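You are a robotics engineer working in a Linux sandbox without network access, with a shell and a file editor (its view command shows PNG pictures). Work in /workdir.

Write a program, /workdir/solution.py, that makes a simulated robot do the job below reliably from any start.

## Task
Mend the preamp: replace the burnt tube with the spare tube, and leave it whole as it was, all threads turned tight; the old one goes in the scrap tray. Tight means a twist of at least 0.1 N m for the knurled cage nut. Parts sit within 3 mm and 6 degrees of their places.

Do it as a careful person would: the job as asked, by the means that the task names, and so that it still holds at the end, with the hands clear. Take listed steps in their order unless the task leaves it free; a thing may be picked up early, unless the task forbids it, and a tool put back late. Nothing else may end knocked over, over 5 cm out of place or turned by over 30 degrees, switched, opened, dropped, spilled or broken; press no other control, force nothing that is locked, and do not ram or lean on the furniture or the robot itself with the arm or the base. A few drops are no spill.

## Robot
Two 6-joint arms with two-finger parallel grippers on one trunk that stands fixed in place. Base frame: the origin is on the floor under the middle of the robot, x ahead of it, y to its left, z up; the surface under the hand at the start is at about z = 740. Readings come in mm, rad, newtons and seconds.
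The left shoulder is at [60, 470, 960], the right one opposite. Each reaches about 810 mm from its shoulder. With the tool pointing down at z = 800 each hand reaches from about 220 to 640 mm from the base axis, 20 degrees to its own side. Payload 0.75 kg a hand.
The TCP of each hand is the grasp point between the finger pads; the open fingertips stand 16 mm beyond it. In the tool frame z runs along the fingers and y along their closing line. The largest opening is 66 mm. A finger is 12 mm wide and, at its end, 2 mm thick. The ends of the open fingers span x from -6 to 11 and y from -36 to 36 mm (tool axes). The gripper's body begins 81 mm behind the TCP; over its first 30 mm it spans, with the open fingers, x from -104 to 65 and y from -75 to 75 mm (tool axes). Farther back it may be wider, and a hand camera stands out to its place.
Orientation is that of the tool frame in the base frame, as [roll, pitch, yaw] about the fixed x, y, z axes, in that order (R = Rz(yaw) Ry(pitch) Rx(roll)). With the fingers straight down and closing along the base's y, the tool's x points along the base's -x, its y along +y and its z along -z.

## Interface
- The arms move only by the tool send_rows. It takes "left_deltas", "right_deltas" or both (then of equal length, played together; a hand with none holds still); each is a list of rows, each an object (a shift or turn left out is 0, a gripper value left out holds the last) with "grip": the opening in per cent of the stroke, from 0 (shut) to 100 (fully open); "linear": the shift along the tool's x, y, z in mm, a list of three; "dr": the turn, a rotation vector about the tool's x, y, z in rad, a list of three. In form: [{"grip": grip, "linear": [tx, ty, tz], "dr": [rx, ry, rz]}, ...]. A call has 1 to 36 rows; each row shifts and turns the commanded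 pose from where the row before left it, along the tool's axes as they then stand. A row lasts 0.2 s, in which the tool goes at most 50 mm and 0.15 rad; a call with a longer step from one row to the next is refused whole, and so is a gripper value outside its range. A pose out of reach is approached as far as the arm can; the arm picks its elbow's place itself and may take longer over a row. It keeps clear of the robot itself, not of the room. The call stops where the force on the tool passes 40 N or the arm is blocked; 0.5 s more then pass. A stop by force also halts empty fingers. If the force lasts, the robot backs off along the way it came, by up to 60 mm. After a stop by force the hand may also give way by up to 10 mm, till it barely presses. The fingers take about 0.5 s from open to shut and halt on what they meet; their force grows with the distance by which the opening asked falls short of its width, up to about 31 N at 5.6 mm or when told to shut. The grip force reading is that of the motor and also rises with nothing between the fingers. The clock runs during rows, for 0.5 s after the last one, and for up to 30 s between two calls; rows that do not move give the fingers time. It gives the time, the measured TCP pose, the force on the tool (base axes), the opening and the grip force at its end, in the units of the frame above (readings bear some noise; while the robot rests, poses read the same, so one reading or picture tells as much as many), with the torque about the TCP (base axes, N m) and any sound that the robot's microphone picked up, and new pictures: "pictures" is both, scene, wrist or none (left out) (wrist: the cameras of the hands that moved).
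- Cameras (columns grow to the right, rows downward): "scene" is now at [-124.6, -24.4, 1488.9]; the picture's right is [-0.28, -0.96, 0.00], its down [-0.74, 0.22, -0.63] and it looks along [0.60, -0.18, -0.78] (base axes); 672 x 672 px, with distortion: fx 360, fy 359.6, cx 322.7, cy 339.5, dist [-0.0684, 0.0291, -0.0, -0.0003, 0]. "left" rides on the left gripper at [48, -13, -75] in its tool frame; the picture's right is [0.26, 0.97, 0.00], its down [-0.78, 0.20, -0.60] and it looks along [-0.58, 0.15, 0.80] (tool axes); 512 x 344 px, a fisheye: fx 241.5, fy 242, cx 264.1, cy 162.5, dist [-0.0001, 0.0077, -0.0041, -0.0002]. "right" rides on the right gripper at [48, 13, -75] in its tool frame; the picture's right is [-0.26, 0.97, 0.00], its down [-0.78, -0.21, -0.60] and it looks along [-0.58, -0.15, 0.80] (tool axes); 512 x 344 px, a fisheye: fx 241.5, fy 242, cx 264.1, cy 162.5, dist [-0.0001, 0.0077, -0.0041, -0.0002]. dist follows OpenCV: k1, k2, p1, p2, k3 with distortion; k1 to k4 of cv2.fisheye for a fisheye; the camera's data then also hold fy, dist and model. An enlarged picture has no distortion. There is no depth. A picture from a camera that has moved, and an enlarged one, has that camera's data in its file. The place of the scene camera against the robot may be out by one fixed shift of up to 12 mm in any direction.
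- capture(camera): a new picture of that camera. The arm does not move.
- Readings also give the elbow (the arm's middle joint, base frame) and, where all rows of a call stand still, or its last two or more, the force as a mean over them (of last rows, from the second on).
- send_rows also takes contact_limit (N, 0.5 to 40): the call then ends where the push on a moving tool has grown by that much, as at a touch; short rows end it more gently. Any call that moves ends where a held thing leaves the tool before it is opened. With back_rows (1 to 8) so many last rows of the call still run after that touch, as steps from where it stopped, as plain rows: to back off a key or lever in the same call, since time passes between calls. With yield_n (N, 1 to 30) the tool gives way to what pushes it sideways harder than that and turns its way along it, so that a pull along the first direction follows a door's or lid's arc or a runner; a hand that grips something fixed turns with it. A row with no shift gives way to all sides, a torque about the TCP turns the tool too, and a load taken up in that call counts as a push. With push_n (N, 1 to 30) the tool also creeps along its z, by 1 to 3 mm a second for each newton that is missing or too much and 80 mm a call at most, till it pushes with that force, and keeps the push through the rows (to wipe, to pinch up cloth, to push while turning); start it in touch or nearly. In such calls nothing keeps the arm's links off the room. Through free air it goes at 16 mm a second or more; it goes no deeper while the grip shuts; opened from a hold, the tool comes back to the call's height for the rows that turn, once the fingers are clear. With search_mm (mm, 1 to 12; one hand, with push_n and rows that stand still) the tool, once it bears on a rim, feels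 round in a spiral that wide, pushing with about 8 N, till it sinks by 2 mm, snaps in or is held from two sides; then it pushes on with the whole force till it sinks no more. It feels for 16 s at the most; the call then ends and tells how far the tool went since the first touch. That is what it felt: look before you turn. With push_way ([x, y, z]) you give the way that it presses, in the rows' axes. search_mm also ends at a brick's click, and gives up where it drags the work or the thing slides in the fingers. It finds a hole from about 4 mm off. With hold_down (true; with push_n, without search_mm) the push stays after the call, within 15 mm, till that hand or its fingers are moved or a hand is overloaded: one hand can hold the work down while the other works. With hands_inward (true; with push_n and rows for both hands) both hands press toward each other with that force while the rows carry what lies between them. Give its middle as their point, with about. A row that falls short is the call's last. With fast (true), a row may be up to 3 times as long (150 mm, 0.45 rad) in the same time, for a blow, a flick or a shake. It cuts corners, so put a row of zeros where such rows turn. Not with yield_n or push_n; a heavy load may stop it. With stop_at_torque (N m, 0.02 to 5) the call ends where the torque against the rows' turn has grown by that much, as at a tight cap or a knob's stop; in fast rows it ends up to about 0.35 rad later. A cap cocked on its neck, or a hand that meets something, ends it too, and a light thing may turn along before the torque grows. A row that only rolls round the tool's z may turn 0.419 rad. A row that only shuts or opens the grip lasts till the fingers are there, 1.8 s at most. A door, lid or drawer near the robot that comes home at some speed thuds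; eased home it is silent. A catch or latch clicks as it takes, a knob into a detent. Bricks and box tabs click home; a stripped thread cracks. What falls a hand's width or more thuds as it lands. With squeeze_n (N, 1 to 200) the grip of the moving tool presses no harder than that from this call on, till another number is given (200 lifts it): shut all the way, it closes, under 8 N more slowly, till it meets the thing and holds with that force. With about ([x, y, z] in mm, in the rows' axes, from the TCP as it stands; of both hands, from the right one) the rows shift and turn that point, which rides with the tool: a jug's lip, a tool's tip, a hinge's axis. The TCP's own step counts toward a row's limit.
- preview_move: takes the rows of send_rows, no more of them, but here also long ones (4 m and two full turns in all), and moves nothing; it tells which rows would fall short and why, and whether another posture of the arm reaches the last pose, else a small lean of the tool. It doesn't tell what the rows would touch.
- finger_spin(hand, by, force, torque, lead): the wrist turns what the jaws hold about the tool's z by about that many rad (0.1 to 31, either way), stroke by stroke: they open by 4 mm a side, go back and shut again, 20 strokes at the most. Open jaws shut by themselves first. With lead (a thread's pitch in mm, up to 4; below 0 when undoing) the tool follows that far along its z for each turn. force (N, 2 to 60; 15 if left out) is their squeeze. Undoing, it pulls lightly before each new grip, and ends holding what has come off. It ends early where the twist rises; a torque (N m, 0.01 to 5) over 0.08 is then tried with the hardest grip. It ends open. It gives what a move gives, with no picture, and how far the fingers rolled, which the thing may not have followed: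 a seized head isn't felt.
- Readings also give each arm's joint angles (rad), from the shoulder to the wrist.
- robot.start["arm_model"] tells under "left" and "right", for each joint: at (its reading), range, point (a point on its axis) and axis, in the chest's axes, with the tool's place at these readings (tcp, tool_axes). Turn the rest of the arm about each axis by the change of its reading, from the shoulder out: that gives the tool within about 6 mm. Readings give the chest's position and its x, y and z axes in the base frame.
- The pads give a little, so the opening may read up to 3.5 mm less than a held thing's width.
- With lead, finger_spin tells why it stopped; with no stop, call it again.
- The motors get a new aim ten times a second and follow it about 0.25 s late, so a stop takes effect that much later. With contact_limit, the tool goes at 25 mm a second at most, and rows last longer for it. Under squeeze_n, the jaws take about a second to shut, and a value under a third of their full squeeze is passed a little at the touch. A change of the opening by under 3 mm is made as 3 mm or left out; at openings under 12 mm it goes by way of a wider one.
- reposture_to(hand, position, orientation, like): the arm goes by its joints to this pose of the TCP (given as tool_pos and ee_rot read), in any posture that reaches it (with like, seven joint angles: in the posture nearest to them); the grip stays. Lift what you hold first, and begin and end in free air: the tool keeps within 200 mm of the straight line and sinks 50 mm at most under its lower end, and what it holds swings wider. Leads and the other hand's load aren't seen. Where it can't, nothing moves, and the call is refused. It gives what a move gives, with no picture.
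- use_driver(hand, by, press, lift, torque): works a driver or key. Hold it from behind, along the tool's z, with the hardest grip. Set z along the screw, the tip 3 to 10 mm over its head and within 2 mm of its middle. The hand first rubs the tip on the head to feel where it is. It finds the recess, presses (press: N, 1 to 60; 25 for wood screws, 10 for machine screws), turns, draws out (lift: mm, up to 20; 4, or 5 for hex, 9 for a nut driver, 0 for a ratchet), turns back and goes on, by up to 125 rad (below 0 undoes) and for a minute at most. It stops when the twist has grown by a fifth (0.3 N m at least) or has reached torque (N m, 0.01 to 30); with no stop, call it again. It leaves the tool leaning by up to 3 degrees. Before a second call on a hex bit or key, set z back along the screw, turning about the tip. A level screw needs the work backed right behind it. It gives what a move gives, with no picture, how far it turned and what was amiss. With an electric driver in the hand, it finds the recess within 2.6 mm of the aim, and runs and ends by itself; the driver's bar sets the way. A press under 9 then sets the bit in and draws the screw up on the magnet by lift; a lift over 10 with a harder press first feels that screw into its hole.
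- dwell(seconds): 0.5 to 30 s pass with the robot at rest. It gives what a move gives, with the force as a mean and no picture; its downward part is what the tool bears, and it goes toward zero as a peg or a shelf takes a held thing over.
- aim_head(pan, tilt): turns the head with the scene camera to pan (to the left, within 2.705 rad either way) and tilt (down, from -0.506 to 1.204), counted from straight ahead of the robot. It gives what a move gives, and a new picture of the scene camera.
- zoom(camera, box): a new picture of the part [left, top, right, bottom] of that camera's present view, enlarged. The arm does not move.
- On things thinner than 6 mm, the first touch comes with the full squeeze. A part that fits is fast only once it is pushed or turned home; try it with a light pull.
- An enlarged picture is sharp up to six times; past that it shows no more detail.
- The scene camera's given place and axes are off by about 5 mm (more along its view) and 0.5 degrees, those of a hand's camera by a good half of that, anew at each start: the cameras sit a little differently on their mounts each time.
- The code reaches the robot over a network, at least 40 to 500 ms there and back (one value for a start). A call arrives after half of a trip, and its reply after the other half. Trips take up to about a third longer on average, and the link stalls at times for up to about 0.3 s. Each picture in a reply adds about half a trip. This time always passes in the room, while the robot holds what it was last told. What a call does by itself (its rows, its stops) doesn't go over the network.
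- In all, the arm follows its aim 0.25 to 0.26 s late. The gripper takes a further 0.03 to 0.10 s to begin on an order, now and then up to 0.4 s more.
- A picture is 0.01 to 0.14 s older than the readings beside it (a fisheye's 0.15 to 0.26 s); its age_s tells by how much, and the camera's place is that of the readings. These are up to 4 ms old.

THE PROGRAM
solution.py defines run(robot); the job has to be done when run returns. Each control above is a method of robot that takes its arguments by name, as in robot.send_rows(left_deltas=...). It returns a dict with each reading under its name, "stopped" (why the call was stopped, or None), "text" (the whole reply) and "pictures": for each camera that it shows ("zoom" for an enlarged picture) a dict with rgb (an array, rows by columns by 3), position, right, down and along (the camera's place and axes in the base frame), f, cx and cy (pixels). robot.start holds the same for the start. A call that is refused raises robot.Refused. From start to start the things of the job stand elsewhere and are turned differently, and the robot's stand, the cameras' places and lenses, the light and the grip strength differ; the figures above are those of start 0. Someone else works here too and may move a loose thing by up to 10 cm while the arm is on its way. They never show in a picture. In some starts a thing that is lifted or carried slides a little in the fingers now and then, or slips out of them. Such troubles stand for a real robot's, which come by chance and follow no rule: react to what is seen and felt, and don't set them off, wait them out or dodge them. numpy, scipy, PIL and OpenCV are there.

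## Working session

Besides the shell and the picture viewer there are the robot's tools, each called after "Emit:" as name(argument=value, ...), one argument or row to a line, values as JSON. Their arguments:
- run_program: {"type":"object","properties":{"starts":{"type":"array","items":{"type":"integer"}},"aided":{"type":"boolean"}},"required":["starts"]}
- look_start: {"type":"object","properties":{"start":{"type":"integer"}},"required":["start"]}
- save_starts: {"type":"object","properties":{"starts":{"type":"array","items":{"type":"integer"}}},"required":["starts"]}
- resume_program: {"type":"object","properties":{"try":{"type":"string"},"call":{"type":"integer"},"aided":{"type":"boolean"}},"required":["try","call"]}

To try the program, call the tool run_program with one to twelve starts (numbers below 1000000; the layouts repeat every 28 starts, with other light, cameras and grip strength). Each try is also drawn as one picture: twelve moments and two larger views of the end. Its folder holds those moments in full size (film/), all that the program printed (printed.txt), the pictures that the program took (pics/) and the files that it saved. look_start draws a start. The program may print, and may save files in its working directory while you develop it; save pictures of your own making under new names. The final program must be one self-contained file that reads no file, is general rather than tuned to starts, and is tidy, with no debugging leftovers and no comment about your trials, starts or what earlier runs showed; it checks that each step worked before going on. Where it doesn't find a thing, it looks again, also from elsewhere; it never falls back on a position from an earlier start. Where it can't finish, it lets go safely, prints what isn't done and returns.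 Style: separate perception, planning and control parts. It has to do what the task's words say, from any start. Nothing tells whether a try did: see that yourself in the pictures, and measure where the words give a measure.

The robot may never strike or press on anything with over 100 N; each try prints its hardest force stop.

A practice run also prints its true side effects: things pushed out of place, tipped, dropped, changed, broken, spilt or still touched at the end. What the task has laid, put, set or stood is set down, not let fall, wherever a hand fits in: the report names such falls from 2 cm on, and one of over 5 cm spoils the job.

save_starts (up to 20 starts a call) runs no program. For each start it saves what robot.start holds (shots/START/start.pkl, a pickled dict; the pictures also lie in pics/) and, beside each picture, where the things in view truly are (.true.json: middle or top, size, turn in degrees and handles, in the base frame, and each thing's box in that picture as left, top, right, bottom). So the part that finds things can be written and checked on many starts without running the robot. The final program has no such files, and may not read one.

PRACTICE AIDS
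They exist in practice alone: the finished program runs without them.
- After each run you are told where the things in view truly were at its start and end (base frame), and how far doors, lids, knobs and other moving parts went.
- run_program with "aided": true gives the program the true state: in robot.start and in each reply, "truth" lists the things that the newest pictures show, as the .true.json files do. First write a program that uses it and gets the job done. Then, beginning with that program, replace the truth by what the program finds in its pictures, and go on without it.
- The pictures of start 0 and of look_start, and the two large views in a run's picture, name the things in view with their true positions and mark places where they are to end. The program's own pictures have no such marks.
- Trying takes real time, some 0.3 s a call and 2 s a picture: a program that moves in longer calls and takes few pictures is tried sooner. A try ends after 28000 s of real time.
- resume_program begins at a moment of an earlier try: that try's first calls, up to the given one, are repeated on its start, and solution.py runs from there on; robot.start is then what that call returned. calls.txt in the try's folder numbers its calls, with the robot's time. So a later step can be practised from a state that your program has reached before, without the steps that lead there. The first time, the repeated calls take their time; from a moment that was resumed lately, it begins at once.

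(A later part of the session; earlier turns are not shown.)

View /workdir/pics/leaf.png

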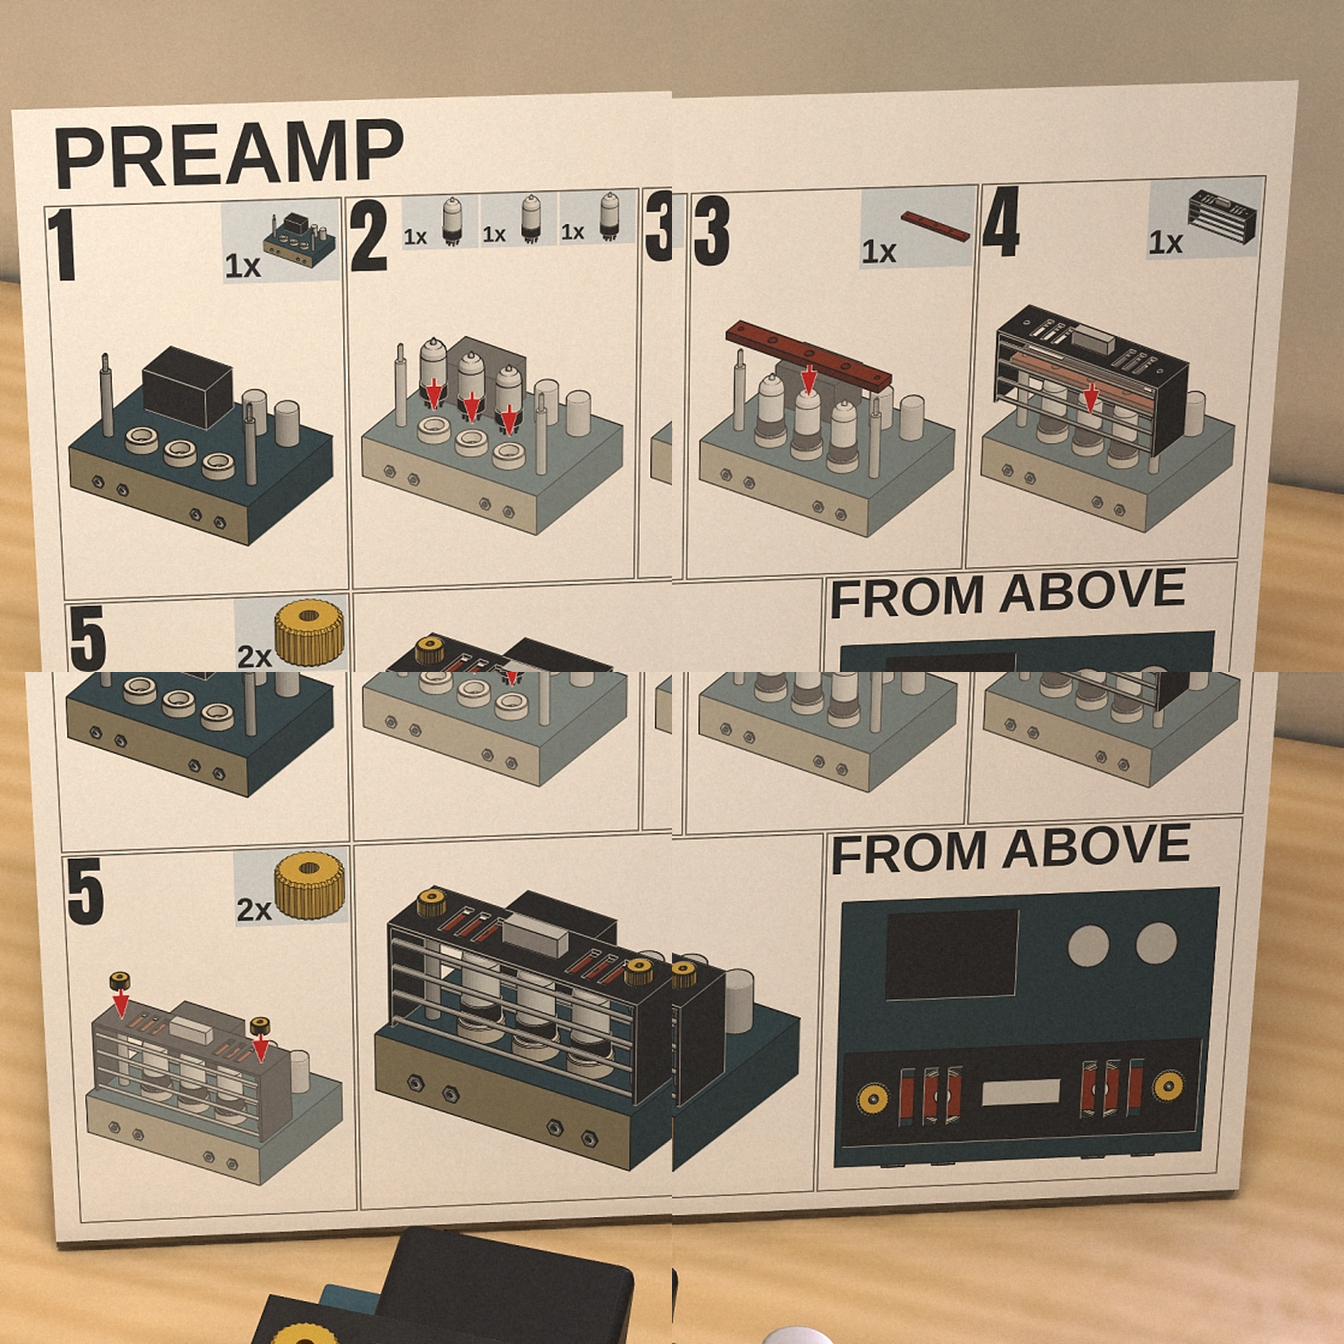

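```bash
cd /workdir; cat > lib0.py <<'E'
import numpy as np, pickle
from scipy.spatial.transform import Rotation as Rot
np.set_printoptions(precision=2,suppress=True,linewidth=160)
def rpy(a): return Rot.from_euler('xyz',a).as_matrix()
DOWN=np.diag([-1.,1,-1])
def Rz(d): return Rot.from_euler('z',d,degrees=True).as_matrix()
def Rx(d): return Rot.from_euler('x',d,degrees=True).as_matrix()
def Ry(d): return Rot.from_euler('y',d,degrees=True).as_matrix()
class H:
    def __init__(s,robot,side):
        s.r=robot; s.side=side; s.last=robot.start
        s.p,s.R=s.meas()
    def meas(s):
        return np.array(s.last[s.side+'_tool_pos']),rpy(s.last[s.side+'_ee_rot'])
    def rows(s,p,R,step=30,rstep=.12,grip=None):
        p=np.array(p,float)
        rv=Rot.from_matrix(s.R.T@R).as_rotvec()
        n=int(max(1,np.ceil(np.linalg.norm(p-s.p)/step),np.ceil(np.linalg.norm(rv)/rstep)))
        rows=[];Rc=s.R
        for i in range(n):
            row={'linear':(Rc.T@(p-s.p)/n).tolist(),'dr':(rv/n).tolist()}
            if grip is not None: row['grip']=grip
            rows.append(row); Rc=Rc@Rot.from_rotvec(rv/n).as_matrix()
        return rows
    def go(s,p,R=None,step=30,rstep=.12,grip=None,hold=0,tag='',**kw):
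        R=s.R if R is None else R
        rows=s.rows(p,R,step,rstep,grip)+[{}]*hold
        while rows:
            s.last=s.r.send_rows(**{s.side+'_deltas':rows[:36]},**kw); rows=rows[36:]
            if s.last['stopped']: break
        s.p,s.R=np.array(p,float),R
        s.show(tag)
        return s.last
    def show(s,tag=''):
        mp,mR=s.meas(); L=s.last
        print(tag,s.side,'t',L['time'],'cmd',s.p,'err',mp-s.p,'rot',np.degrees(Rot.from_matrix(mR@s.R.T).as_rotvec()),'F',L[s.side+'_wrist_force'],'T',L[s.side+'_ft_torque'],'w',L[s.side+'_grip_width'],L[s.side+'_grip_force'],L['stopped'] or '')
def strip(r):
    return r
E
cat > solution.py <<'E'
import sys; sys.path.insert(0,'/workdir')
from lib0 import *
def run(robot):
    L=H(robot,'left'); R=H(robot,'right'); log=[]
    R.go([300,-300,1050],DOWN)
    L.go([407,148,960],DOWN,pictures='both'); log.append(L.last)
    print(L.last['text'])
    L.go(L.p,hold=3); 
    for d in ([2,0,0],[2,0,0],[2,0,0],[-2,0,0],[-2,0,0],[-2,0,0],[-2,0,0],[0,2,0],[0,2,0],[0,-2,0],[0,-2,0],[0,0,2],[0,0,2],[0,0,2],[0,0,-2],[0,0,-2],[0,0,-2],[0,0,-2]):
        L.go(L.p+d,tag=str(d))
    L.go([407,148,925],DOWN,pictures='both'); log.append(L.last)
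    log.append(robot.zoom(camera='left',box=[128,0,384,256]))
    log.append(robot.zoom(camera='scene',box=[250,200,410,360]))
    L.go([407,148,925],Rz(-90)@DOWN,pictures='both'); log.append(L.last)
    log.append(robot.zoom(camera='scene',box=[250,200,410,360]))
    L.go([407,60,940],Rz(-90)@DOWN,grip=0,pictures='both'); log.append(L.last)
    log.append(robot.zoom(camera='left',box=[128,0,384,256]))
    log.append(robot.zoom(camera='scene',box=[270,200,430,360]))
    pickle.dump(log,open('log.pkl','wb'))
E
```

```text
(no output)
```

Emit:
run_program(
  starts=[1],
  aided=true,
)

```text
start 1: the program ran to its end; ended at 31 s after 29 calls; force stops 0; side effects: none; picture: runs/004_start1/film.png
truly, at the start (base frame, mm): clamp bar middle [407.0, 60.0, 868.0], turned -90.0 degrees; tube cage middle [407.0, 60.0, 841.0], turned -90.0 degrees; left tube middle [407.0, 107.0, 830.0], turned -90.0 degrees; spare tube middle [347.0, 368.0, 754.0], turned -138.0 degrees; right tube middle [407.0, 13.0, 830.0], turned -90.0 degrees; knurled cage nut middle [407.0, 148.0, 881.0], turned -90.0 degrees; knurled cage nut middle [407.0, -28.0, 881.0], turned -90.0 degrees; burnt tube middle [407.0, 60.0, 830.0], turned -90.0 degrees; scrap tray top [455.0, -174.0, 744.0], turned -77.0 degrees; tube stand middle [418.0, 239.0, 749.0], turned -53.0 degrees; tube preamp middle [445.0, 60.0, 811.0], turned -90.0 degrees; scrap tray middle [455.0, -174.0, 753.0], turned -77.0 degrees; preamp leaflet middle [717.0, 111.0, 873.0], turned -71.0 degrees
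truly, at the end (base frame, mm): clamp bar middle [407.0, 60.0, 868.0], turned -90.0 degrees; tube cage middle [407.0, 60.0, 841.0], turned -90.0 degrees; left tube middle [407.0, 107.0, 830.0], turned -90.0 degrees; spare tube middle [347.0, 368.0, 754.0], turned -138.0 degrees; right tube middle [407.0, 13.0, 830.0], turned -90.0 degrees; knurled cage nut middle [407.0, 148.0, 881.0], turned -90.0 degrees; knurled cage nut middle [407.0, -28.0, 881.0], turned -90.0 degrees; burnt tube middle [407.0, 60.0, 830.0], turned -90.0 degrees; scrap tray top [455.0, -174.0, 744.0], turned -77.0 degrees; tube preamp middle [445.0, 60.0, 811.0], turned -90.0 degrees; tube stand middle [418.0, 239.0, 749.0], turned -53.0 degrees; scrap tray middle [455.0, -174.0, 753.0], turned -77.0 degrees; preamp leaflet middle [717.0, 111.0, 873.0], turned -71.0 degrees
. 148. 960.] err [ 0.7 -0.9  1.6] rot [-0.21 -0.23  0.03] F [3.5, -2.6, 3.7] T [0.19, 0.21, -0.01] w 66.1 0.0 
[-2, 0, 0] left t 10.0 cmd [409. 148. 960.] err [ 2.6 -0.8  1.4] rot [-0.21 -0.23  0.03] F [6.0, -3.8, 4.5] T [0.11, 0.15, 0.0] w 66.1 0.1 
[-2, 0, 0] left t 10.9 cmd [407. 148. 960.] err [ 1.6 -0.4 -2.4] rot [ 0.21  0.23 -0.09] F [9.8, -8.6, 3.9] T [0.21, 0.27, -0.03] w 66.1 0.0 
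[-2, 0, 0] left t 11.9 cmd [405. 148. 960.] err [ 2.1 -0.6 -3.4] rot [0.32 0.4  0.03] F [12.2, -9.8, 4.7] T [0.22, 0.28, -0.04] w 66.1 0.0 
[0, 2, 0] left t 12.8 cmd [405. 150. 960.] err [ 0.5 -1.4 -6.1] rot [ 0.61  0.63 -0.04] F [12.6, -13.0, 3.2] T [0.23, 0.29, 0.03] w 66.1 0.1 
[0, 2, 0] left t 13.7 cmd [405. 152. 960.] err [-0.4 -2.5 -8.4] rot [ 0.72  0.8  -0.04] F [14.2, -14.4, 2.7] T [0.23, 0.27, 0.02] w 66.1 0.0 
[0, -2, 0] left t 14.6 cmd [405. 150. 960.] err [-0.4 -0.3 -8.4] rot [ 0.72  0.8  -0.04] F [5.0, -5.2, -1.2] T [0.09, 0.12, 0.02] w 66.1 0.0 
[0, -2, 0] left t 15.6 cmd [405. 148. 960.] err [-0.4  1.6 -8.2] rot [ 0.72  0.8  -0.04] F [-5.3, 6.7, -6.0] T [-0.12, -0.12, -0.03] w 66.1 0.1 
[0, 0, 2] left t 16.5 cmd [405. 148. 962.] err [-0.1  1.1 -8.4] rot [ 0.72  0.8  -0.04] F [-6.1, 7.3, -7.6] T [-0.26, -0.26, -0.03] w 66.1 0.0 
[0, 0, 2] left t 17.4 cmd [405. 148. 964.] err [ 0.3  1.  -9.3] rot [0.72 0.69 0.03] F [-4.1, 4.1, -6.1] T [-0.25, -0.24, -0.02] w 66.1 0.0 
[0, 0, 2] left t 18.4 cmd [405. 148. 966.] err [ -0.4   1.  -10.2] rot [ 0.72  0.8  -0.04] F [-6.2, 6.4, -7.8] T [-0.24, -0.29, 0.0] w 66.1 0.1 
[0, 0, -2] left t 19.3 cmd [405. 148. 964.] err [-0.4  1.  -7.8] rot [ 0.72  0.8  -0.15] F [-4.8, 6.2, -5.4] T [-0.07, 0.01, -0.02] w 66.1 0.0 
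[0, 0, -2] left t 20.3 cmd [405. 148. 962.] err [ 0.   0.6 -5.5] rot [ 0.72  0.8  -0.15] F [-1.7, 1.9, -2.3] T [0.23, 0.32, -0.04] w 66.1 0.1 
[0, 0, -2] left t 21.2 cmd [405. 148. 960.] err [ 0.9 -0.3 -3.5] rot [ 0.38  0.4  -0.09] F [5.6, -5.9, 3.2] T [0.2, 0.29, 0.0] w 66.1 0.0 
[0, 0, -2] left t 22.1 cmd [405. 148. 958.] err [ 1.3 -0.9 -1.5] rot [ 0.21  0.34 -0.09] F [8.0, -8.5, 3.7] T [0.28, 0.25, 0.02] w 66.1 0.2 
 left t 23.3 cmd [407. 148. 925.] err [ 1.3 -2.4  8. ] rot [-0.61 -0.63 -0.04] F [2.9, -3.7, 7.0] T [0.25, 0.26, 0.03] w 66.1 0.0 
 left t 27.7 cmd [407. 148. 925.] err [ 0.8 -1.   3.1] rot [-0.23 -0.38  0.53] F [3.3, -2.3, 4.0] T [0.01, 0.13, 0.08] w 66.1 0.1 
 left t 29.6 cmd [407.  60. 940.] err [-2.4  5.4  2.4] rot [-0.12 -0.38 -0.39] F [-16.1, 18.9, -5.1] T [-0.24, -0.19, -0.04] w 0.0 25.2
```

```bash
cd /workdir; head -c 3500 runs/004_start1/printed.txt; ls runs/004_start1 runs/004_start1/pics | grep -v json; cat > mont.py <<'E'
import sys
from PIL import Image, ImageDraw
def mont(files,out,cols=2,scale=1.0):
    ims=[Image.open(f).convert('RGB') for f in files]
    w=int(max(i.width for i in ims)*scale);h=int(max(i.height for i in ims)*scale)
    rows=(len(ims)+cols-1)//cols
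    M=Image.new('RGB',(w*cols,h*rows))
    for k,(f,i) in enumerate(zip(files,ims)):
        i=i.resize((int(i.width*scale),int(i.height*scale)),Image.LANCZOS)
        ImageDraw.Draw(i).text((3,3),f.split('/')[-1],fill=(0,255,0))
        M.paste(i,((k%cols)*w,(k//cols)*h))
    M.save(out)
if __name__=='__main__':
    mont(sys.argv[3:],'pics/m.png',int(sys.argv[1]),float(sys.argv[2]))
E
python3 mont.py 2 1.3 $(ls runs/004_start1/pics/*left.png | tail -n +2)
```

```text
 right t 2.0 cmd [ 300. -300. 1050.] err [ 2.5  0.9 -2.4] rot [-0.02  0.57  0.03] F [12.1, 9.6, 7.9] T [-0.28, 0.15, 0.01] w 66.1 0.1 
 left t 3.6 cmd [407. 148. 960.] err [-1.8  1.8  2.2] rot [ 0.09  0.11 -0.09] F [-13.1, 12.4, -1.9] T [0.23, 0.27, -0.03] w 66.1 0.1 
time: 3.6
left_tool_pos: [405.2, 149.8, 962.2]
left_ee_rot: [3.14, -0.002, 3.14]
left_wrist_force: [-13.1, 12.4, -1.9]
left_ft_torque: [0.23, 0.27, -0.03]
left_grip_width: 66.1
left_grip_force: 0.1
left_joint angles: [0.747, 0.415, 0.0, 1.318, 0.002, 1.412, 0.745]
left_elbow: [189.0, 351.0, 1209.9]
right_tool_pos: [302.5, -300.0, 1046.8]
right_ee_rot: [3.142, -0.012, 3.14]
right_wrist_force: [11.0, 8.7, 5.1]
right_ft_torque: [-0.27, 0.17, -0.02]
right_grip_width: 66.1
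right_grip_force: 0.1
right_joint angles: [0.607, -0.201, 0.0, 1.836, 0.007, 1.517, 0.607]
right_elbow: [59.1, -471.0, 1266.1]
left joints allow a turn about the tool's z of: [3.665, -2.269]
chest position: [0.1, -0.2, 959.9]
chest axes: [[1.0, 0.0, 0.0], [0.0, 1.0, 0.0], [0.0, 0.0, 1.0]]
head pan, tilt: [0.262, 0.853]
 left t 5.3 cmd [407. 148. 960.] err [-0.8  0.6  1.9] rot [ 0.02  0.11 -0.09] F [-11.5, 12.1, -2.3] T [0.22, 0.27, -0.02] w 66.1 0.1 
[2, 0, 0] left t 6.3 cmd [409. 148. 960.] err [-2.4  0.2  1.6] rot [ 0.02 -0.   -0.09] F [-14.9, 12.5, -4.6] T [0.09, 0.14, 0.02] w 66.1 0.0 
[2, 0, 0] left t 7.2 cmd [411. 148. 960.] err [-1.7 -0.1  3.2] rot [-0.21 -0.23  0.03] F [-15.9, 14.6, -4.7] T [-0.25, -0.29, 0.05] w 66.1 0.1 
[2, 0, 0] left t 8.1 cmd [413. 148. 960.] err [-1.9 -0.5  2.1] rot [-0.21 -0.23  0.03] F [-15.9, 13.1, -5.2] T [-0.29, -0.26, 0.05] w 66.1 0.1 
[-2, 0, 0] left t 9.1 cmd [411. 148. 960.] err [ 0.7 -0.9  1.6] rot [-0.21 -0.23  0.03] F [3.5, -2.6, 3.7] T [0.19, 0.21, -0.01] w 66.1 0.0 
[-2, 0, 0] left t 10.0 cmd [409. 148. 960.] err [ 2.6 -0.8  1.4] rot [-0.21 -0.23  0.03] F [6.0, -3.8, 4.5] T [0.11, 0.15, 0.0] w 66.1 0.1 
[-2, 0, 0] left t 10.9 cmd [407. 148. 960.] err [ 1.6 -0.4 -2.4] rot [ 0.21  0.23 -0.09] F [9.8, -8.6, 3.9] T [0.21, 0.27, -0.03] w 66.1 0.0 
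[-2, 0, 0] left t 11.9 cmd [405. 148. 960.] err [ 2.1 -0.6 -3.4] rot [0.32 0.4  0.03] F [12.2, -9.8, 4.7] T [0.22, 0.28, -0.04] w 66.1 0.0 
[0, 2, 0] left t 12.8 cmd [405. 150. 960.] err [ 0.5 -1.4 -6.1] rot [ 0.61  0.63 -0.04] F [12.6, -13.0, 3.2] T [0.23, 0.29, 0.03] w 66.1 0.1 
[0, 2, 0] left t 13.7 cmd [405. 152. 960.] err [-0.4 -2.5 -8.4] rot [ 0.72  0.8  -0.04] F [14.2, -14.4, 2.7] T [0.23, 0.27, 0.02] w 66.1 0.0 
[0, -2, 0] left t 14.6 cmd [405. 150. 960.] err [-0.4 -0.3 -8.4] rot [ 0.72  0.8  -0.04] F [5.0, -5.2, -1.2] T [0.09, 0.12, 0.02] w 66.1 0.0 
[0, -2, 0] left t 15.6 cmd [405. 148. 960.] err [-0.4  1.6 -8.2] rot [ 0.72  0.8  -0.04] F [-5.3, 6.7, -6.0] T [-0.12, -0.12, -0.03] w 66.1 0.1 
[0, 0, 2] left t 16.5 cmd [405. 148. 962.] err [-0.1  1.1 -8.4] rot [ 0.72  0.8  -0.04] F [-6.1, 7.3, -7.6] T [-0.26, -0.26, -0.03] w 66.1 0.0 
[0, 0, 2] left t 17.4 cmd [405. 148. 964.] err [ 0.3  1.  -9.3] rot [0.72 0.69 0.03] F [-4.1, 4.1, -6.1] T [-0.25, -0.24, -0.02] w 66.1 0.0 
[0, 0, 2] left t 18.4 cmd [405. 148. 966.] err [ -0.4   1.  -10.2] rot [ 0.72  0.8  -0.04] F [-6.2, 6.4, -7.8] T [-0.24, -0.29, 0.0] w 66.1 0.1 
[0, 0, -2] left t 19.3 cmd [405. 148. 964.] err [-0.4  1.  -7.8] rot [ 0.72  0.8  -0.15] F [-4.8, 6.2, -5.4] T [-0.07, 0.01, -0.02] w 66.1 0.0 
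[0, 0, -2] left t 20.3 cmd [405. 148. 962.] err [ 0.   0.6 -5.5] rot [ 0.72  0.8  -0.15] F [-1.7, 1.9, -2.3] T [0.23, 0.32, -0.04] w 66.1 0.1 
[0, 0, -2] left t 21.2runs/004_start1:
calls.txt
film
film.png
log.pkl
pics
printed.txt
solution.py

runs/004_start1/pics:
000_left.png
000_right.png
000_scene.png
002_left.png
002_scene.png
025_left.png
025_scene.png
026_zoom.png
027_zoom.png
028_left.png
028_scene.png
029_zoom.png
030_left.png
030_scene.png
031_zoom.png
032_zoom.png
```

View /workdir/pics/m.png

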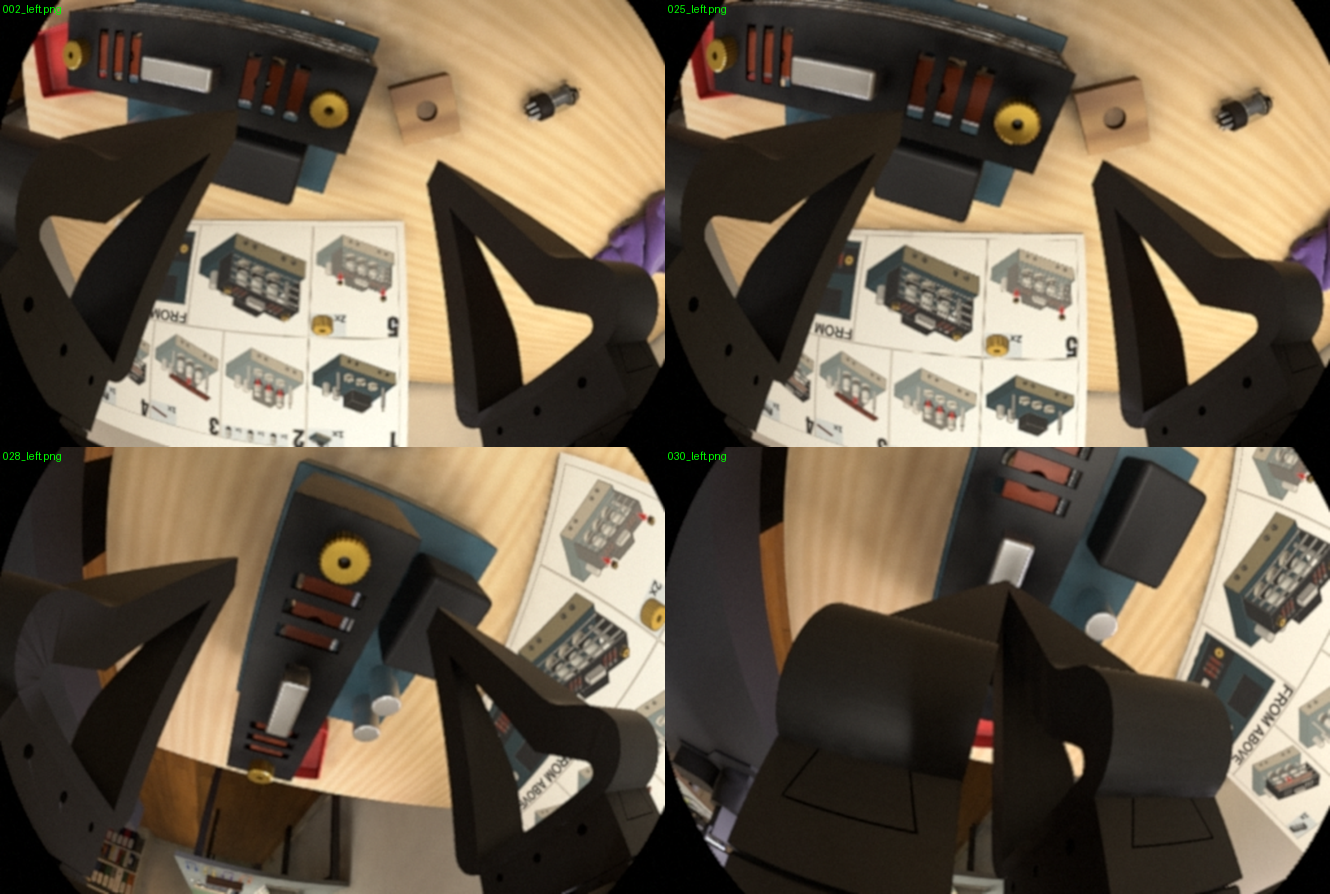

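```bash
cd /workdir; python3 mont.py 3 0.8 runs/004_start1/pics/*zoom.png; cat runs/004_start1/pics/026_zoom.json runs/004_start1/pics/025_left.json
```

```text
{"position": [358.8, 134.5, 1007.7], "right": [-0.253, 0.9674, -0.0125], "down": [0.7704, 0.2092, 0.6023], "along": [0.5853, 0.1428, -0.7982], "f": 359.8, "cx": 276.5, "cy": 338.0, "age_s": 0.223}{"position": [358.9, 134.4, 1008.2], "right": [-0.2529, 0.9674, -0.0128], "down": [0.7703, 0.2093, 0.6024], "along": [0.5854, 0.1426, -0.7981], "f": 241.5, "cx": 264.1, "cy": 162.5, "fy": 242.0, "dist": [-0.0001, 0.0077, -0.0041, -0.0002], "model": "fisheye", "age_s": 0.228}
```

View /workdir/pics/m.png

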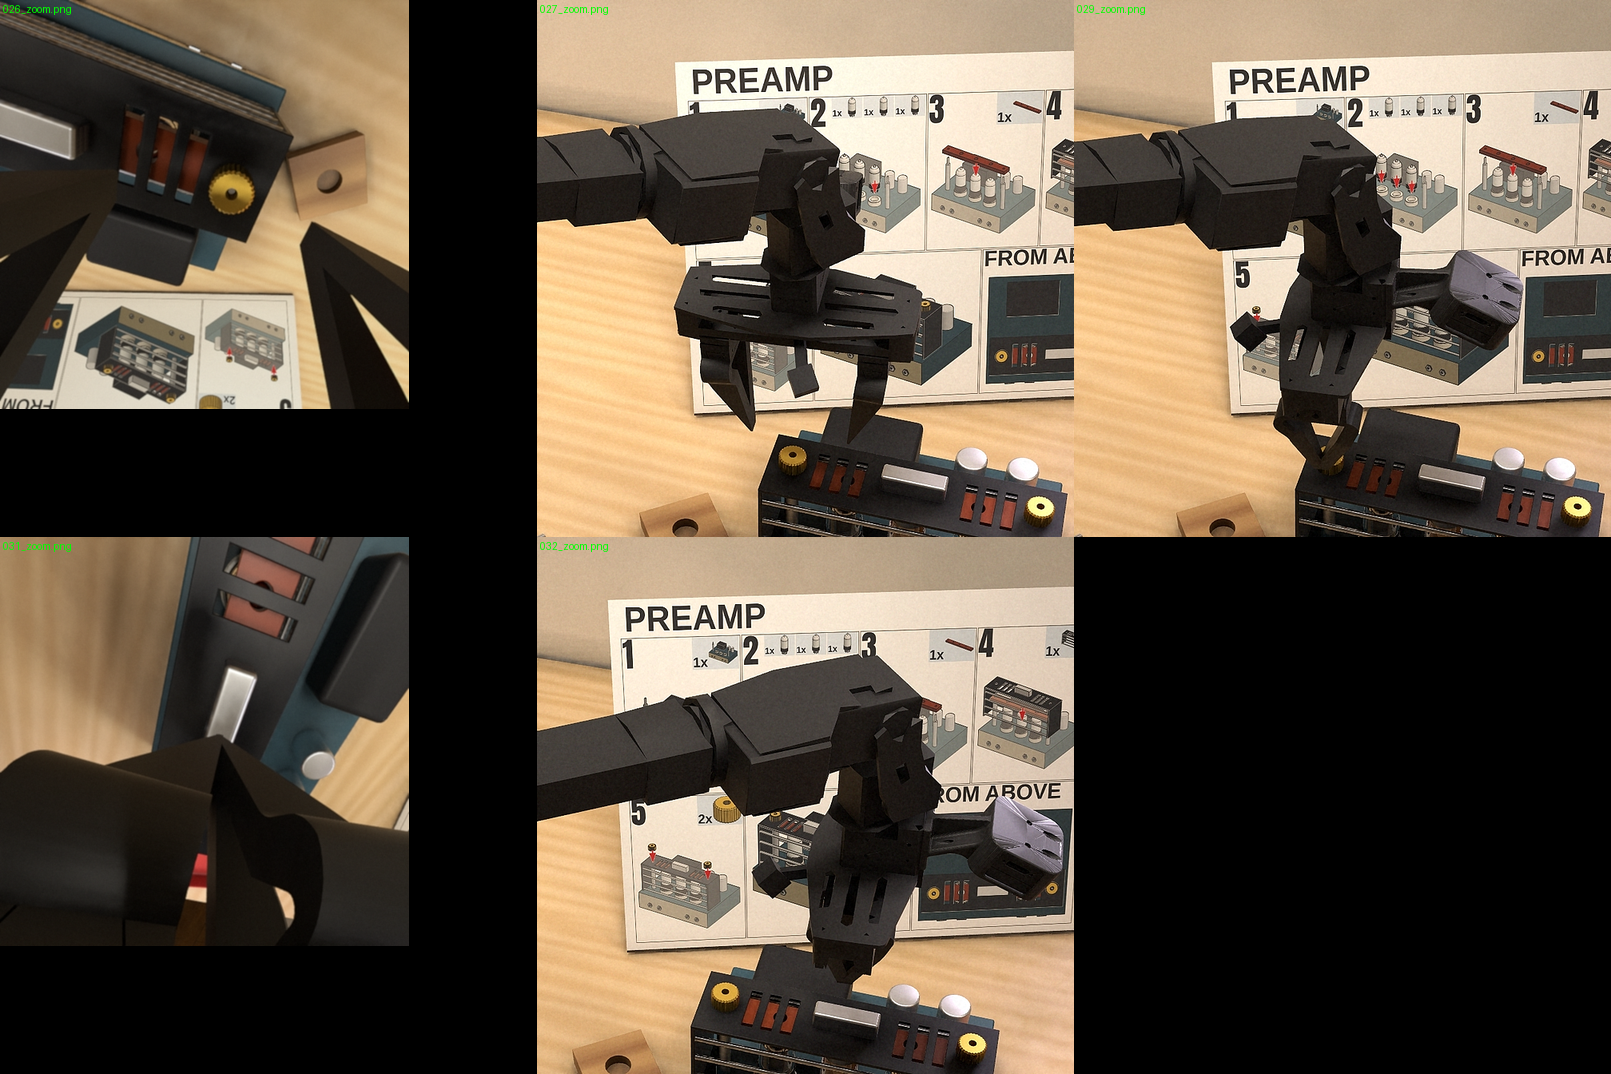

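```bash
cd /workdir
cat > solution.py <<'E'
import sys,time; sys.path.insert(0,'/workdir')
from lib0 import *
def run(robot):
    L=H(robot,'left'); R=H(robot,'right'); log=[]
    t0=time.time()
    R.go([300,-300,1050],DOWN)
    L.go([300,330,1050],DOWN)
    for b in ([305,305,417,417],[305,315,365,375],[355,325,415,385],[305,355,365,415],[355,355,415,415]):
        log.append(robot.zoom(camera='scene',box=b))
    print('real',time.time()-t0)
    rng=np.random.default_rng(0)
    poses=[([407,148,960],0,0,0),([440,60,960],0,0,0),([440,60,1020],0,0,0),([407,100,960],-90,0,0),([407,30,960],-90,-15,0),([420,60,980],90,0,0),([407,148,960],90,0,0),
       ([380,60,930],0,0,-40),([407,148,960],0,0,0),([407,148,960],-45,0,0),([407,148,960],45,0,0),([407,148,960],135,0,0),([407,148,960],-135,0,0),([407,148,960],0,0,0),([480,200,960],-45,0,0),([380,60,980],0,-15,0),([380,160,980],-60,-30,0),([480,120,1000],0,0,-15),([440,60,1000],0,0,15),([407,148,960],0,0,0)]
    for p,yaw,rx,ry in poses:
        L.go(p,Rx(rx)@Ry(ry)@Rz(yaw)@DOWN,hold=3,pictures='wrist'); log.append(L.last)
    print('real',time.time()-t0)
    L.go([300,330,1050],DOWN)
    for p,yaw,rx,ry in [([407,-28,960],0,0,0),([440,20,960],0,10,0),([407,-28,960],90,0,0),([407,20,960],90,15,0),([407,-28,960],45,0,0),([407,-28,960],-45,0,0),([407,-28,960],-90,0,0),([380,0,930],0,0,-40),([380,-60,1020],45,0,0),([407,-28,960],0,0,0)]:
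        R.go(p,Rx(rx)@Ry(ry)@Rz(yaw)@DOWN,hold=3,pictures='wrist'); log.append(R.last)
    print('real',time.time()-t0)
    pickle.dump(log,open('log.pkl','wb'))
E
```

```text
(no output)
```

Emit:
run_program(
  starts=[1],
)

```text
start 1: the program ran to its end; ended at 98 s after 38 calls; force stops 0; side effects: none; picture: runs/005_start1/film.png
truly, at the start (base frame, mm): clamp bar middle [407.0, 60.0, 868.0], turned -90.0 degrees; tube cage middle [407.0, 60.0, 841.0], turned -90.0 degrees; left tube middle [407.0, 107.0, 830.0], turned -90.0 degrees; spare tube middle [347.0, 368.0, 754.0], turned -138.0 degrees; right tube middle [407.0, 13.0, 830.0], turned -90.0 degrees; knurled cage nut middle [407.0, 148.0, 881.0], turned -90.0 degrees; knurled cage nut middle [407.0, -28.0, 881.0], turned -90.0 degrees; burnt tube middle [407.0, 60.0, 830.0], turned -90.0 degrees; scrap tray top [455.0, -174.0, 744.0], turned -77.0 degrees; tube stand middle [418.0, 239.0, 749.0], turned -53.0 degrees; tube preamp middle [445.0, 60.0, 811.0], turned -90.0 degrees; scrap tray middle [455.0, -174.0, 753.0], turned -77.0 degrees; preamp leaflet middle [717.0, 111.0, 873.0], turned -71.0 degrees
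truly, at the end (base frame, mm): clamp bar middle [407.0, 60.0, 868.0], turned -90.0 degrees; tube cage middle [407.0, 60.0, 841.0], turned -90.0 degrees; left tube middle [407.0, 107.0, 830.0], turned -90.0 degrees; spare tube middle [347.0, 368.0, 754.0], turned -138.0 degrees; right tube middle [407.0, 13.0, 830.0], turned -90.0 degrees; knurled cage nut middle [407.0, 148.0, 881.0], turned -90.0 degrees; knurled cage nut middle [407.0, -28.0, 881.0], turned -90.0 degrees; burnt tube middle [407.0, 60.0, 830.0], turned -90.0 degrees; scrap tray top [455.0, -174.0, 744.0], turned -77.0 degrees; tube preamp middle [445.0, 60.0, 811.0], turned -90.0 degrees; tube stand middle [418.0, 239.0, 749.0], turned -53.0 degrees; scrap tray middle [455.0, -174.0, 753.0], turned -77.0 degrees; preamp leaflet middle [717.0, 111.0, 873.0], turned -71.0 degrees
73 132.9 ] F [-2.6, 1.0, -1.0] T [-0.22, -0.35, -0.06] w 66.1 0.1 
 left t 50.7 cmd [480. 200. 960.] err [-155.6  -28.8  -39.4] rot [  1.39   0.17 133.67] F [11.6, -13.9, 0.1] T [0.26, 0.34, -0.03] w 66.1 0.0 
 left t 53.5 cmd [380.  60. 980.] err [111.5 134.3 -32.7] rot [  0.16   1.29 133.41] F [-17.4, 13.7, -5.0] T [-0.28, -0.27, -0.12] w 66.1 0.1 
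 left t 56.8 cmd [380. 160. 980.] err [ 39.3 -35.9 -26. ] rot [ -0.73   1.55 133.93] F [3.0, -3.9, 4.9] T [-0.05, 0.08, 0.06] w 66.1 0.0 
 left t 60.2 cmd [ 480.  120. 1000.] err [-100.2  103.9  -42.1] rot [  1.56   0.81 133.08] F [15.2, -13.5, 1.2] T [0.31, 0.25, -0.08] w 66.1 0.0 
 left t 62.6 cmd [ 440.   60. 1000.] err [ 12.5 176.3 -42. ] rot [  1.87   1.09 133.51] F [16.4, -10.1, 0.4] T [0.23, 0.28, -0.05] w 66.1 0.1 
 left t 64.9 cmd [407. 148. 960.] err [  2.7   5.2 -29.5] rot [ -0.44   1.18 133.3 ] F [-13.5, 13.6, -3.1] T [-0.28, -0.2, 0.03] w 66.1 0.1 
real 60.30671763420105
 left t 65.9 cmd [ 300.  330. 1050.] err [ 108.5 -183.2 -116.5] rot [ -0.01   1.24 132.78] F [-14.2, 14.1, -3.8] T [-0.22, -0.33, -0.16] w 66.1 0.0 
 right t 69.5 cmd [407. -28. 960.] err [2.1 0.7 3.2] rot [ 0.32  0.11 -0.02] F [-20.3, -27.0, -8.0] T [0.34, -0.18, 0.05] w 66.1 0.0 
 right t 70.6 cmd [440.  20. 960.] err [-24.2 -33.6   6.6] rot [-6.7  -0.53  0.29] F [-12.7, -16.1, -3.7] T [0.17, -0.24, 0.0] w 66.1 0.1 
 right t 74.8 cmd [407. -28. 960.] err [-23.  -34.2  -9.1] rot [-8.48  1.2  -0.38] F [18.7, 24.2, 3.4] T [-0.09, 0.21, -0.03] w 66.1 0.2 
 right t 76.9 cmd [407.  20. 960.] err [-24.2 -34.6 -18.5] rot [-8.81  0.78  0.02] F [19.5, 25.1, 3.7] T [-0.33, 0.09, -0.02] w 66.1 0.0 
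 right t 79.7 cmd [407. -28. 960.] err [-25.8 -35.1   1.3] rot [-7.64  0.38  0.27] F [-12.8, -16.0, -7.3] T [0.29, -0.11, 0.04] w 66.1 0.1 
 right t 84.0 cmd [407. -28. 960.] err [-24.7 -34.7   5.1] rot [-7.43  0.2   0.15] F [-4.3, -6.7, -0.7] T [0.09, 0.08, -0.01] w 66.1 0.1 
 right t 86.8 cmd [407. -28. 960.] err [-23.7 -33.9   3.4] rot [-7.22  0.08  0.18] F [9.9, 13.3, 5.5] T [-0.21, 0.21, 0.06] w 66.1 0.1 
 right t 91.3 cmd [380.   0. 930.] err [-23.  -39.1 -12.3] rot [-8.48  0.61 -0.44] F [7.6, 19.7, -2.2] T [-0.15, 0.13, -0.31] w 66.1 0.0 
 right t 94.5 cmd [ 380.  -60. 1020.] err [-25.8 -27.   13.4] rot [-7.11 -0.29 -0.05] F [-15.2, -22.3, -11.2] T [0.22, -0.3, -0.03] w 66.1 0.1 
 right t 97.3 cmd [407. -28. 960.] err [-25.2 -36.4   9.2] rot [-7.14 -0.02  0.26] F [-16.6, -22.0, -6.2] T [-0.18, 0.2, 0.02] w 66.1 0.2 
real 87.04172396659851
```

```bash
cd /workdir; cat runs/005*/printed.txt | cut -c1-170
```

```text
 right t 2.0 cmd [ 300. -300. 1050.] err [ 2.6  1.1 -2.2] rot [-0.02  0.57 -0.09] F [12.2, 9.7, 8.0] T [-0.28, 0.16, 0.01] w 66.1 0.1 
 left t 3.8 cmd [ 300.  330. 1050.] err [ 2.9 -3.  -0.4] rot [-0.09  0.17 -0.03] F [10.8, -7.7, 5.8] T [-0.13, -0.39, 0.03] w 66.1 0.1 
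real 7.1828932762146
 left t 8.4 cmd [407. 148. 960.] err [-0.1  1.2  2.9] rot [-0.32  0.   -0.02] F [-14.5, 14.2, -4.8] T [-0.31, -0.24, -0.04] w 66.1 0.1 
 left t 10.7 cmd [440.  60. 960.] err [ 2.6 -0.1  3.1] rot [-0.09  0.   -0.02] F [-22.7, 25.0, -7.6] T [-0.33, -0.18, -0.06] w 66.1 0.0 
 left t 11.8 cmd [ 440.   60. 1020.] err [  2.    0.  -28.8] rot [-0.21 -0.11 -0.02] F [-4.5, 5.4, -1.4] T [-0.3, -0.16, -0.04] w 66.1 0.0 
 left t 16.1 cmd [407. 100. 960.] err [ -1.1  -0.1 -47.3] rot [ 1.03  0.89 -0.09] F [7.9, -9.0, -3.6] T [-0.16, -0.23, 0.04] w 66.1 0.0 
 left t 18.1 cmd [407.  30. 960.] err [  0.2   2.  -33.2] rot [ 0.5  -0.31  0.04] F [-15.6, 18.3, -2.7] T [0.27, 0.15, -0.04] w 66.1 0.1 
 left t 25.0 cmd [420.  60. 980.] err [ -1.5   0.4 -31.7] rot [ 0.11 -0.38 -0.64] F [-19.7, 21.0, -6.9] T [-0.19, -0.29, -0.08] w 66.1 0.1 
 left t 27.2 cmd [407. 148. 960.] err [ -2.   -0.3 -45.5] rot [ 1.21  0.89 -0.29] F [15.3, -14.6, -0.5] T [0.32, 0.24, 0.0] w 66.1 0.0 
 left t 31.6 cmd [380.  60. 930.] err [  2.   -0.9 -27.6] rot [-0.63 -0.69  0.52] F [2.0, -3.6, 5.2] T [0.21, 0.08, 0.31] w 66.1 0.0 
 left t 34.3 cmd [407. 148. 960.] err [ -2.8  -0.3 -34.8] rot [ 0.09 -0.11 -0.09] F [-12.4, 11.0, -4.2] T [-0.22, -0.28, -0.02] w 66.1 0.0 
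 left t 37.1 cmd [407. 148. 960.] err [ -1.8   1.  -33.6] rot [0.15 0.02 0.39] F [-9.5, 7.9, -1.9] T [-0.08, -0.17, 0.02] w 66.1 0.1 
 left t 41.4 cmd [407. 148. 960.] err [ -0.4   0.9 -33.5] rot [ 0.02 -0.15 -0.33] F [-0.7, 0.2, -0.3] T [-0.1, -0.13, 0.0] w 66.1 0.1 
 left t 45.6 cmd [407. 148. 960.] err [ -0.5   1.  -33.6] rot [ 0.02 -0.02 -2.78] F [1.1, -0.1, 1.3] T [0.08, 0.02, -0.06] w 66.1 0.0 
 left t 46.8 cmd [407. 148. 960.] err [  0.9   1.7 -33.6] rot [ -0.24  -0.32 -92.38] F [6.0, -6.0, 3.8] T [0.27, 0.22, -0.14] w 66.1 0.1 
 left t 47.8 cmd [407. 148. 960.] err [  1.2   2.8 -33.8] rot [  0.24   0.73 132.9 ] F [-2.6, 1.0, -1.0] T [-0.22, -0.35, -0.06] w 66.1 0.1 
 left t 50.7 cmd [480. 200. 960.] err [-155.6  -28.8  -39.4] rot [  1.39   0.17 133.67] F [11.6, -13.9, 0.1] T [0.26, 0.34, -0.03] w 66.1 0.0 
 left t 53.5 cmd [380.  60. 980.] err [111.5 134.3 -32.7] rot [  0.16   1.29 133.41] F [-17.4, 13.7, -5.0] T [-0.28, -0.27, -0.12] w 66.1 0.1 
 left t 56.8 cmd [380. 160. 980.] err [ 39.3 -35.9 -26. ] rot [ -0.73   1.55 133.93] F [3.0, -3.9, 4.9] T [-0.05, 0.08, 0.06] w 66.1 0.0 
 left t 60.2 cmd [ 480.  120. 1000.] err [-100.2  103.9  -42.1] rot [  1.56   0.81 133.08] F [15.2, -13.5, 1.2] T [0.31, 0.25, -0.08] w 66.1 0.0 
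 left t 62.6 cmd [ 440.   60. 1000.] err [ 12.5 176.3 -42. ] rot [  1.87   1.09 133.51] F [16.4, -10.1, 0.4] T [0.23, 0.28, -0.05] w 66.1 0.1 
 left t 64.9 cmd [407. 148. 960.] err [  2.7   5.2 -29.5] rot [ -0.44   1.18 133.3 ] F [-13.5, 13.6, -3.1] T [-0.28, -0.2, 0.03] w 66.1 0.1 
real 60.30671763420105
 left t 65.9 cmd [ 300.  330. 1050.] err [ 108.5 -183.2 -116.5] rot [ -0.01   1.24 132.78] F [-14.2, 14.1, -3.8] T [-0.22, -0.33, -0.16] w 66.1 0.0 
 right t 69.5 cmd [407. -28. 960.] err [2.1 0.7 3.2] rot [ 0.32  0.11 -0.02] F [-20.3, -27.0, -8.0] T [0.34, -0.18, 0.05] w 66.1 0.0 
 right t 70.6 cmd [440.  20. 960.] err [-24.2 -33.6   6.6] rot [-6.7  -0.53  0.29] F [-12.7, -16.1, -3.7] T [0.17, -0.24, 0.0] w 66.1 0.1 
 right t 74.8 cmd [407. -28. 960.] err [-23.  -34.2  -9.1] rot [-8.48  1.2  -0.38] F [18.7, 24.2, 3.4] T [-0.09, 0.21, -0.03] w 66.1 0.2 
 right t 76.9 cmd [407.  20. 960.] err [-24.2 -34.6 -18.5] rot [-8.81  0.78  0.02] F [19.5, 25.1, 3.7] T [-0.33, 0.09, -0.02] w 66.1 0.0 
 right t 79.7 cmd [407. -28. 960.] err [-25.8 -35.1   1.3] rot [-7.64  0.38  0.27] F [-12.8, -16.0, -7.3] T [0.29, -0.11, 0.04] w 66.1 0.1 
 right t 84.0 cmd [407. -28. 960.] err [-24.7 -34.7   5.1] rot [-7.43  0.2   0.15] F [-4.3, -6.7, -0.7] T [0.09, 0.08, -0.01] w 66.1 0.1 
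 right t 86.8 cmd [407. -28. 960.] err [-23.7 -33.9   3.4] rot [-7.22  0.08  0.18] F [9.9, 13.3, 5.5] T [-0.21, 0.21, 0.06] w 66.1 0.1 
 right t 91.3 cmd [380.   0. 930.] err [-23.  -39.1 -12.3] rot [-8.48  0.61 -0.44] F [7.6, 19.7, -2.2] T [-0.15, 0.13, -0.31] w 66.1 0.0 
 right t 94.5 cmd [ 380.  -60. 1020.] err [-25.8 -27.   13.4] rot [-7.11 -0.29 -0.05] F [-15.2, -22.3, -11.2] T [0.22, -0.3, -0.03] w 66.1 0.1 
 right t 97.3 cmd [407. -28. 960.] err [-25.2 -36.4   9.2] rot [-7.14 -0.02  0.26] F [-16.6, -22.0, -6.2] T [-0.18, 0.2, 0.02] w 66.1 0.2 
real 87.04172396659851
```

```bash
cd /workdir; python3 -c "
import pickle
log=pickle.load(open('runs/005_start1/log.pkl','rb'))
for i in (7,17,26):
    t=log[i]['text'].split('\n'); print(i,log[i]['stopped'],[l for l in t if not l.startswith(('left_','right_','chest','head'))], log[i]['left_joint angles'],log[i]['right_joint angles'], [k for k in log[i] if not k.startswith(('left_','right_','chest','head'))])
"; ls runs/005_start1/pics/*zoom.png; python3 mont.py 2 1 $(ls runs/005_start1/pics/*zoom.png | tail -n 4)
```

```text
7 None ['time: 11.8', 'left hand out of reach, approached as far as the arm can: row 1 (row 1: the arm is stretched; short by 3.0 mm and 0.0 rad)', "left joints allow a turn about the tool's z of: [3.84, -2.094]"] [0.82, 0.956, 0.0, 0.253, 0.002, 1.93, 0.819] [0.607, -0.202, 0.0, 1.838, 0.007, 1.517, 0.609] ['stopped', 'text', 'time', 'left hand out of reach, approached as far as the arm can', "left joints allow a turn about the tool's z of", 'pictures']
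17 None ['time: 46.8', 'left hand out of reach, approached as far as the arm can: row 1 (row 1: joint 6 at its end (1 is at the shoulder); short by 1.0 mm and 0.105 rad)', "left joints allow a turn about the tool's z of: [6.109, 0.0]"] [0.742, 0.443, 0.0, 1.395, 0.003, 1.299, 3.054] [0.606, -0.211, 0.0, 1.84, 0.009, 1.515, 0.607] ['stopped', 'text', 'time', 'left hand out of reach, approached as far as the arm can', "left joints allow a turn about the tool's z of", 'pictures']
26 None ['time: 70.6', 'right hand out of reach, approached as far as the arm can: row 1 (row 1: the arm is stretched; short by 13.0 mm and 0.035 rad)', "right joints allow a turn about the tool's z of: [2.094, -3.84]"] [0.742, 0.447, 0.0, 1.363, 0.016, 1.325, 3.054] [0.899, 0.967, 0.0, 0.318, 0.03, 1.806, 0.901] ['stopped', 'text', 'time', 'right hand out of reach, approached as far as the arm can', "right joints allow a turn about the tool's z of", 'pictures']
runs/005_start1/pics/003_zoom.png
runs/005_start1/pics/004_zoom.png
runs/005_start1/pics/005_zoom.png
runs/005_start1/pics/006_zoom.png
runs/005_start1/pics/008_zoom.png
```

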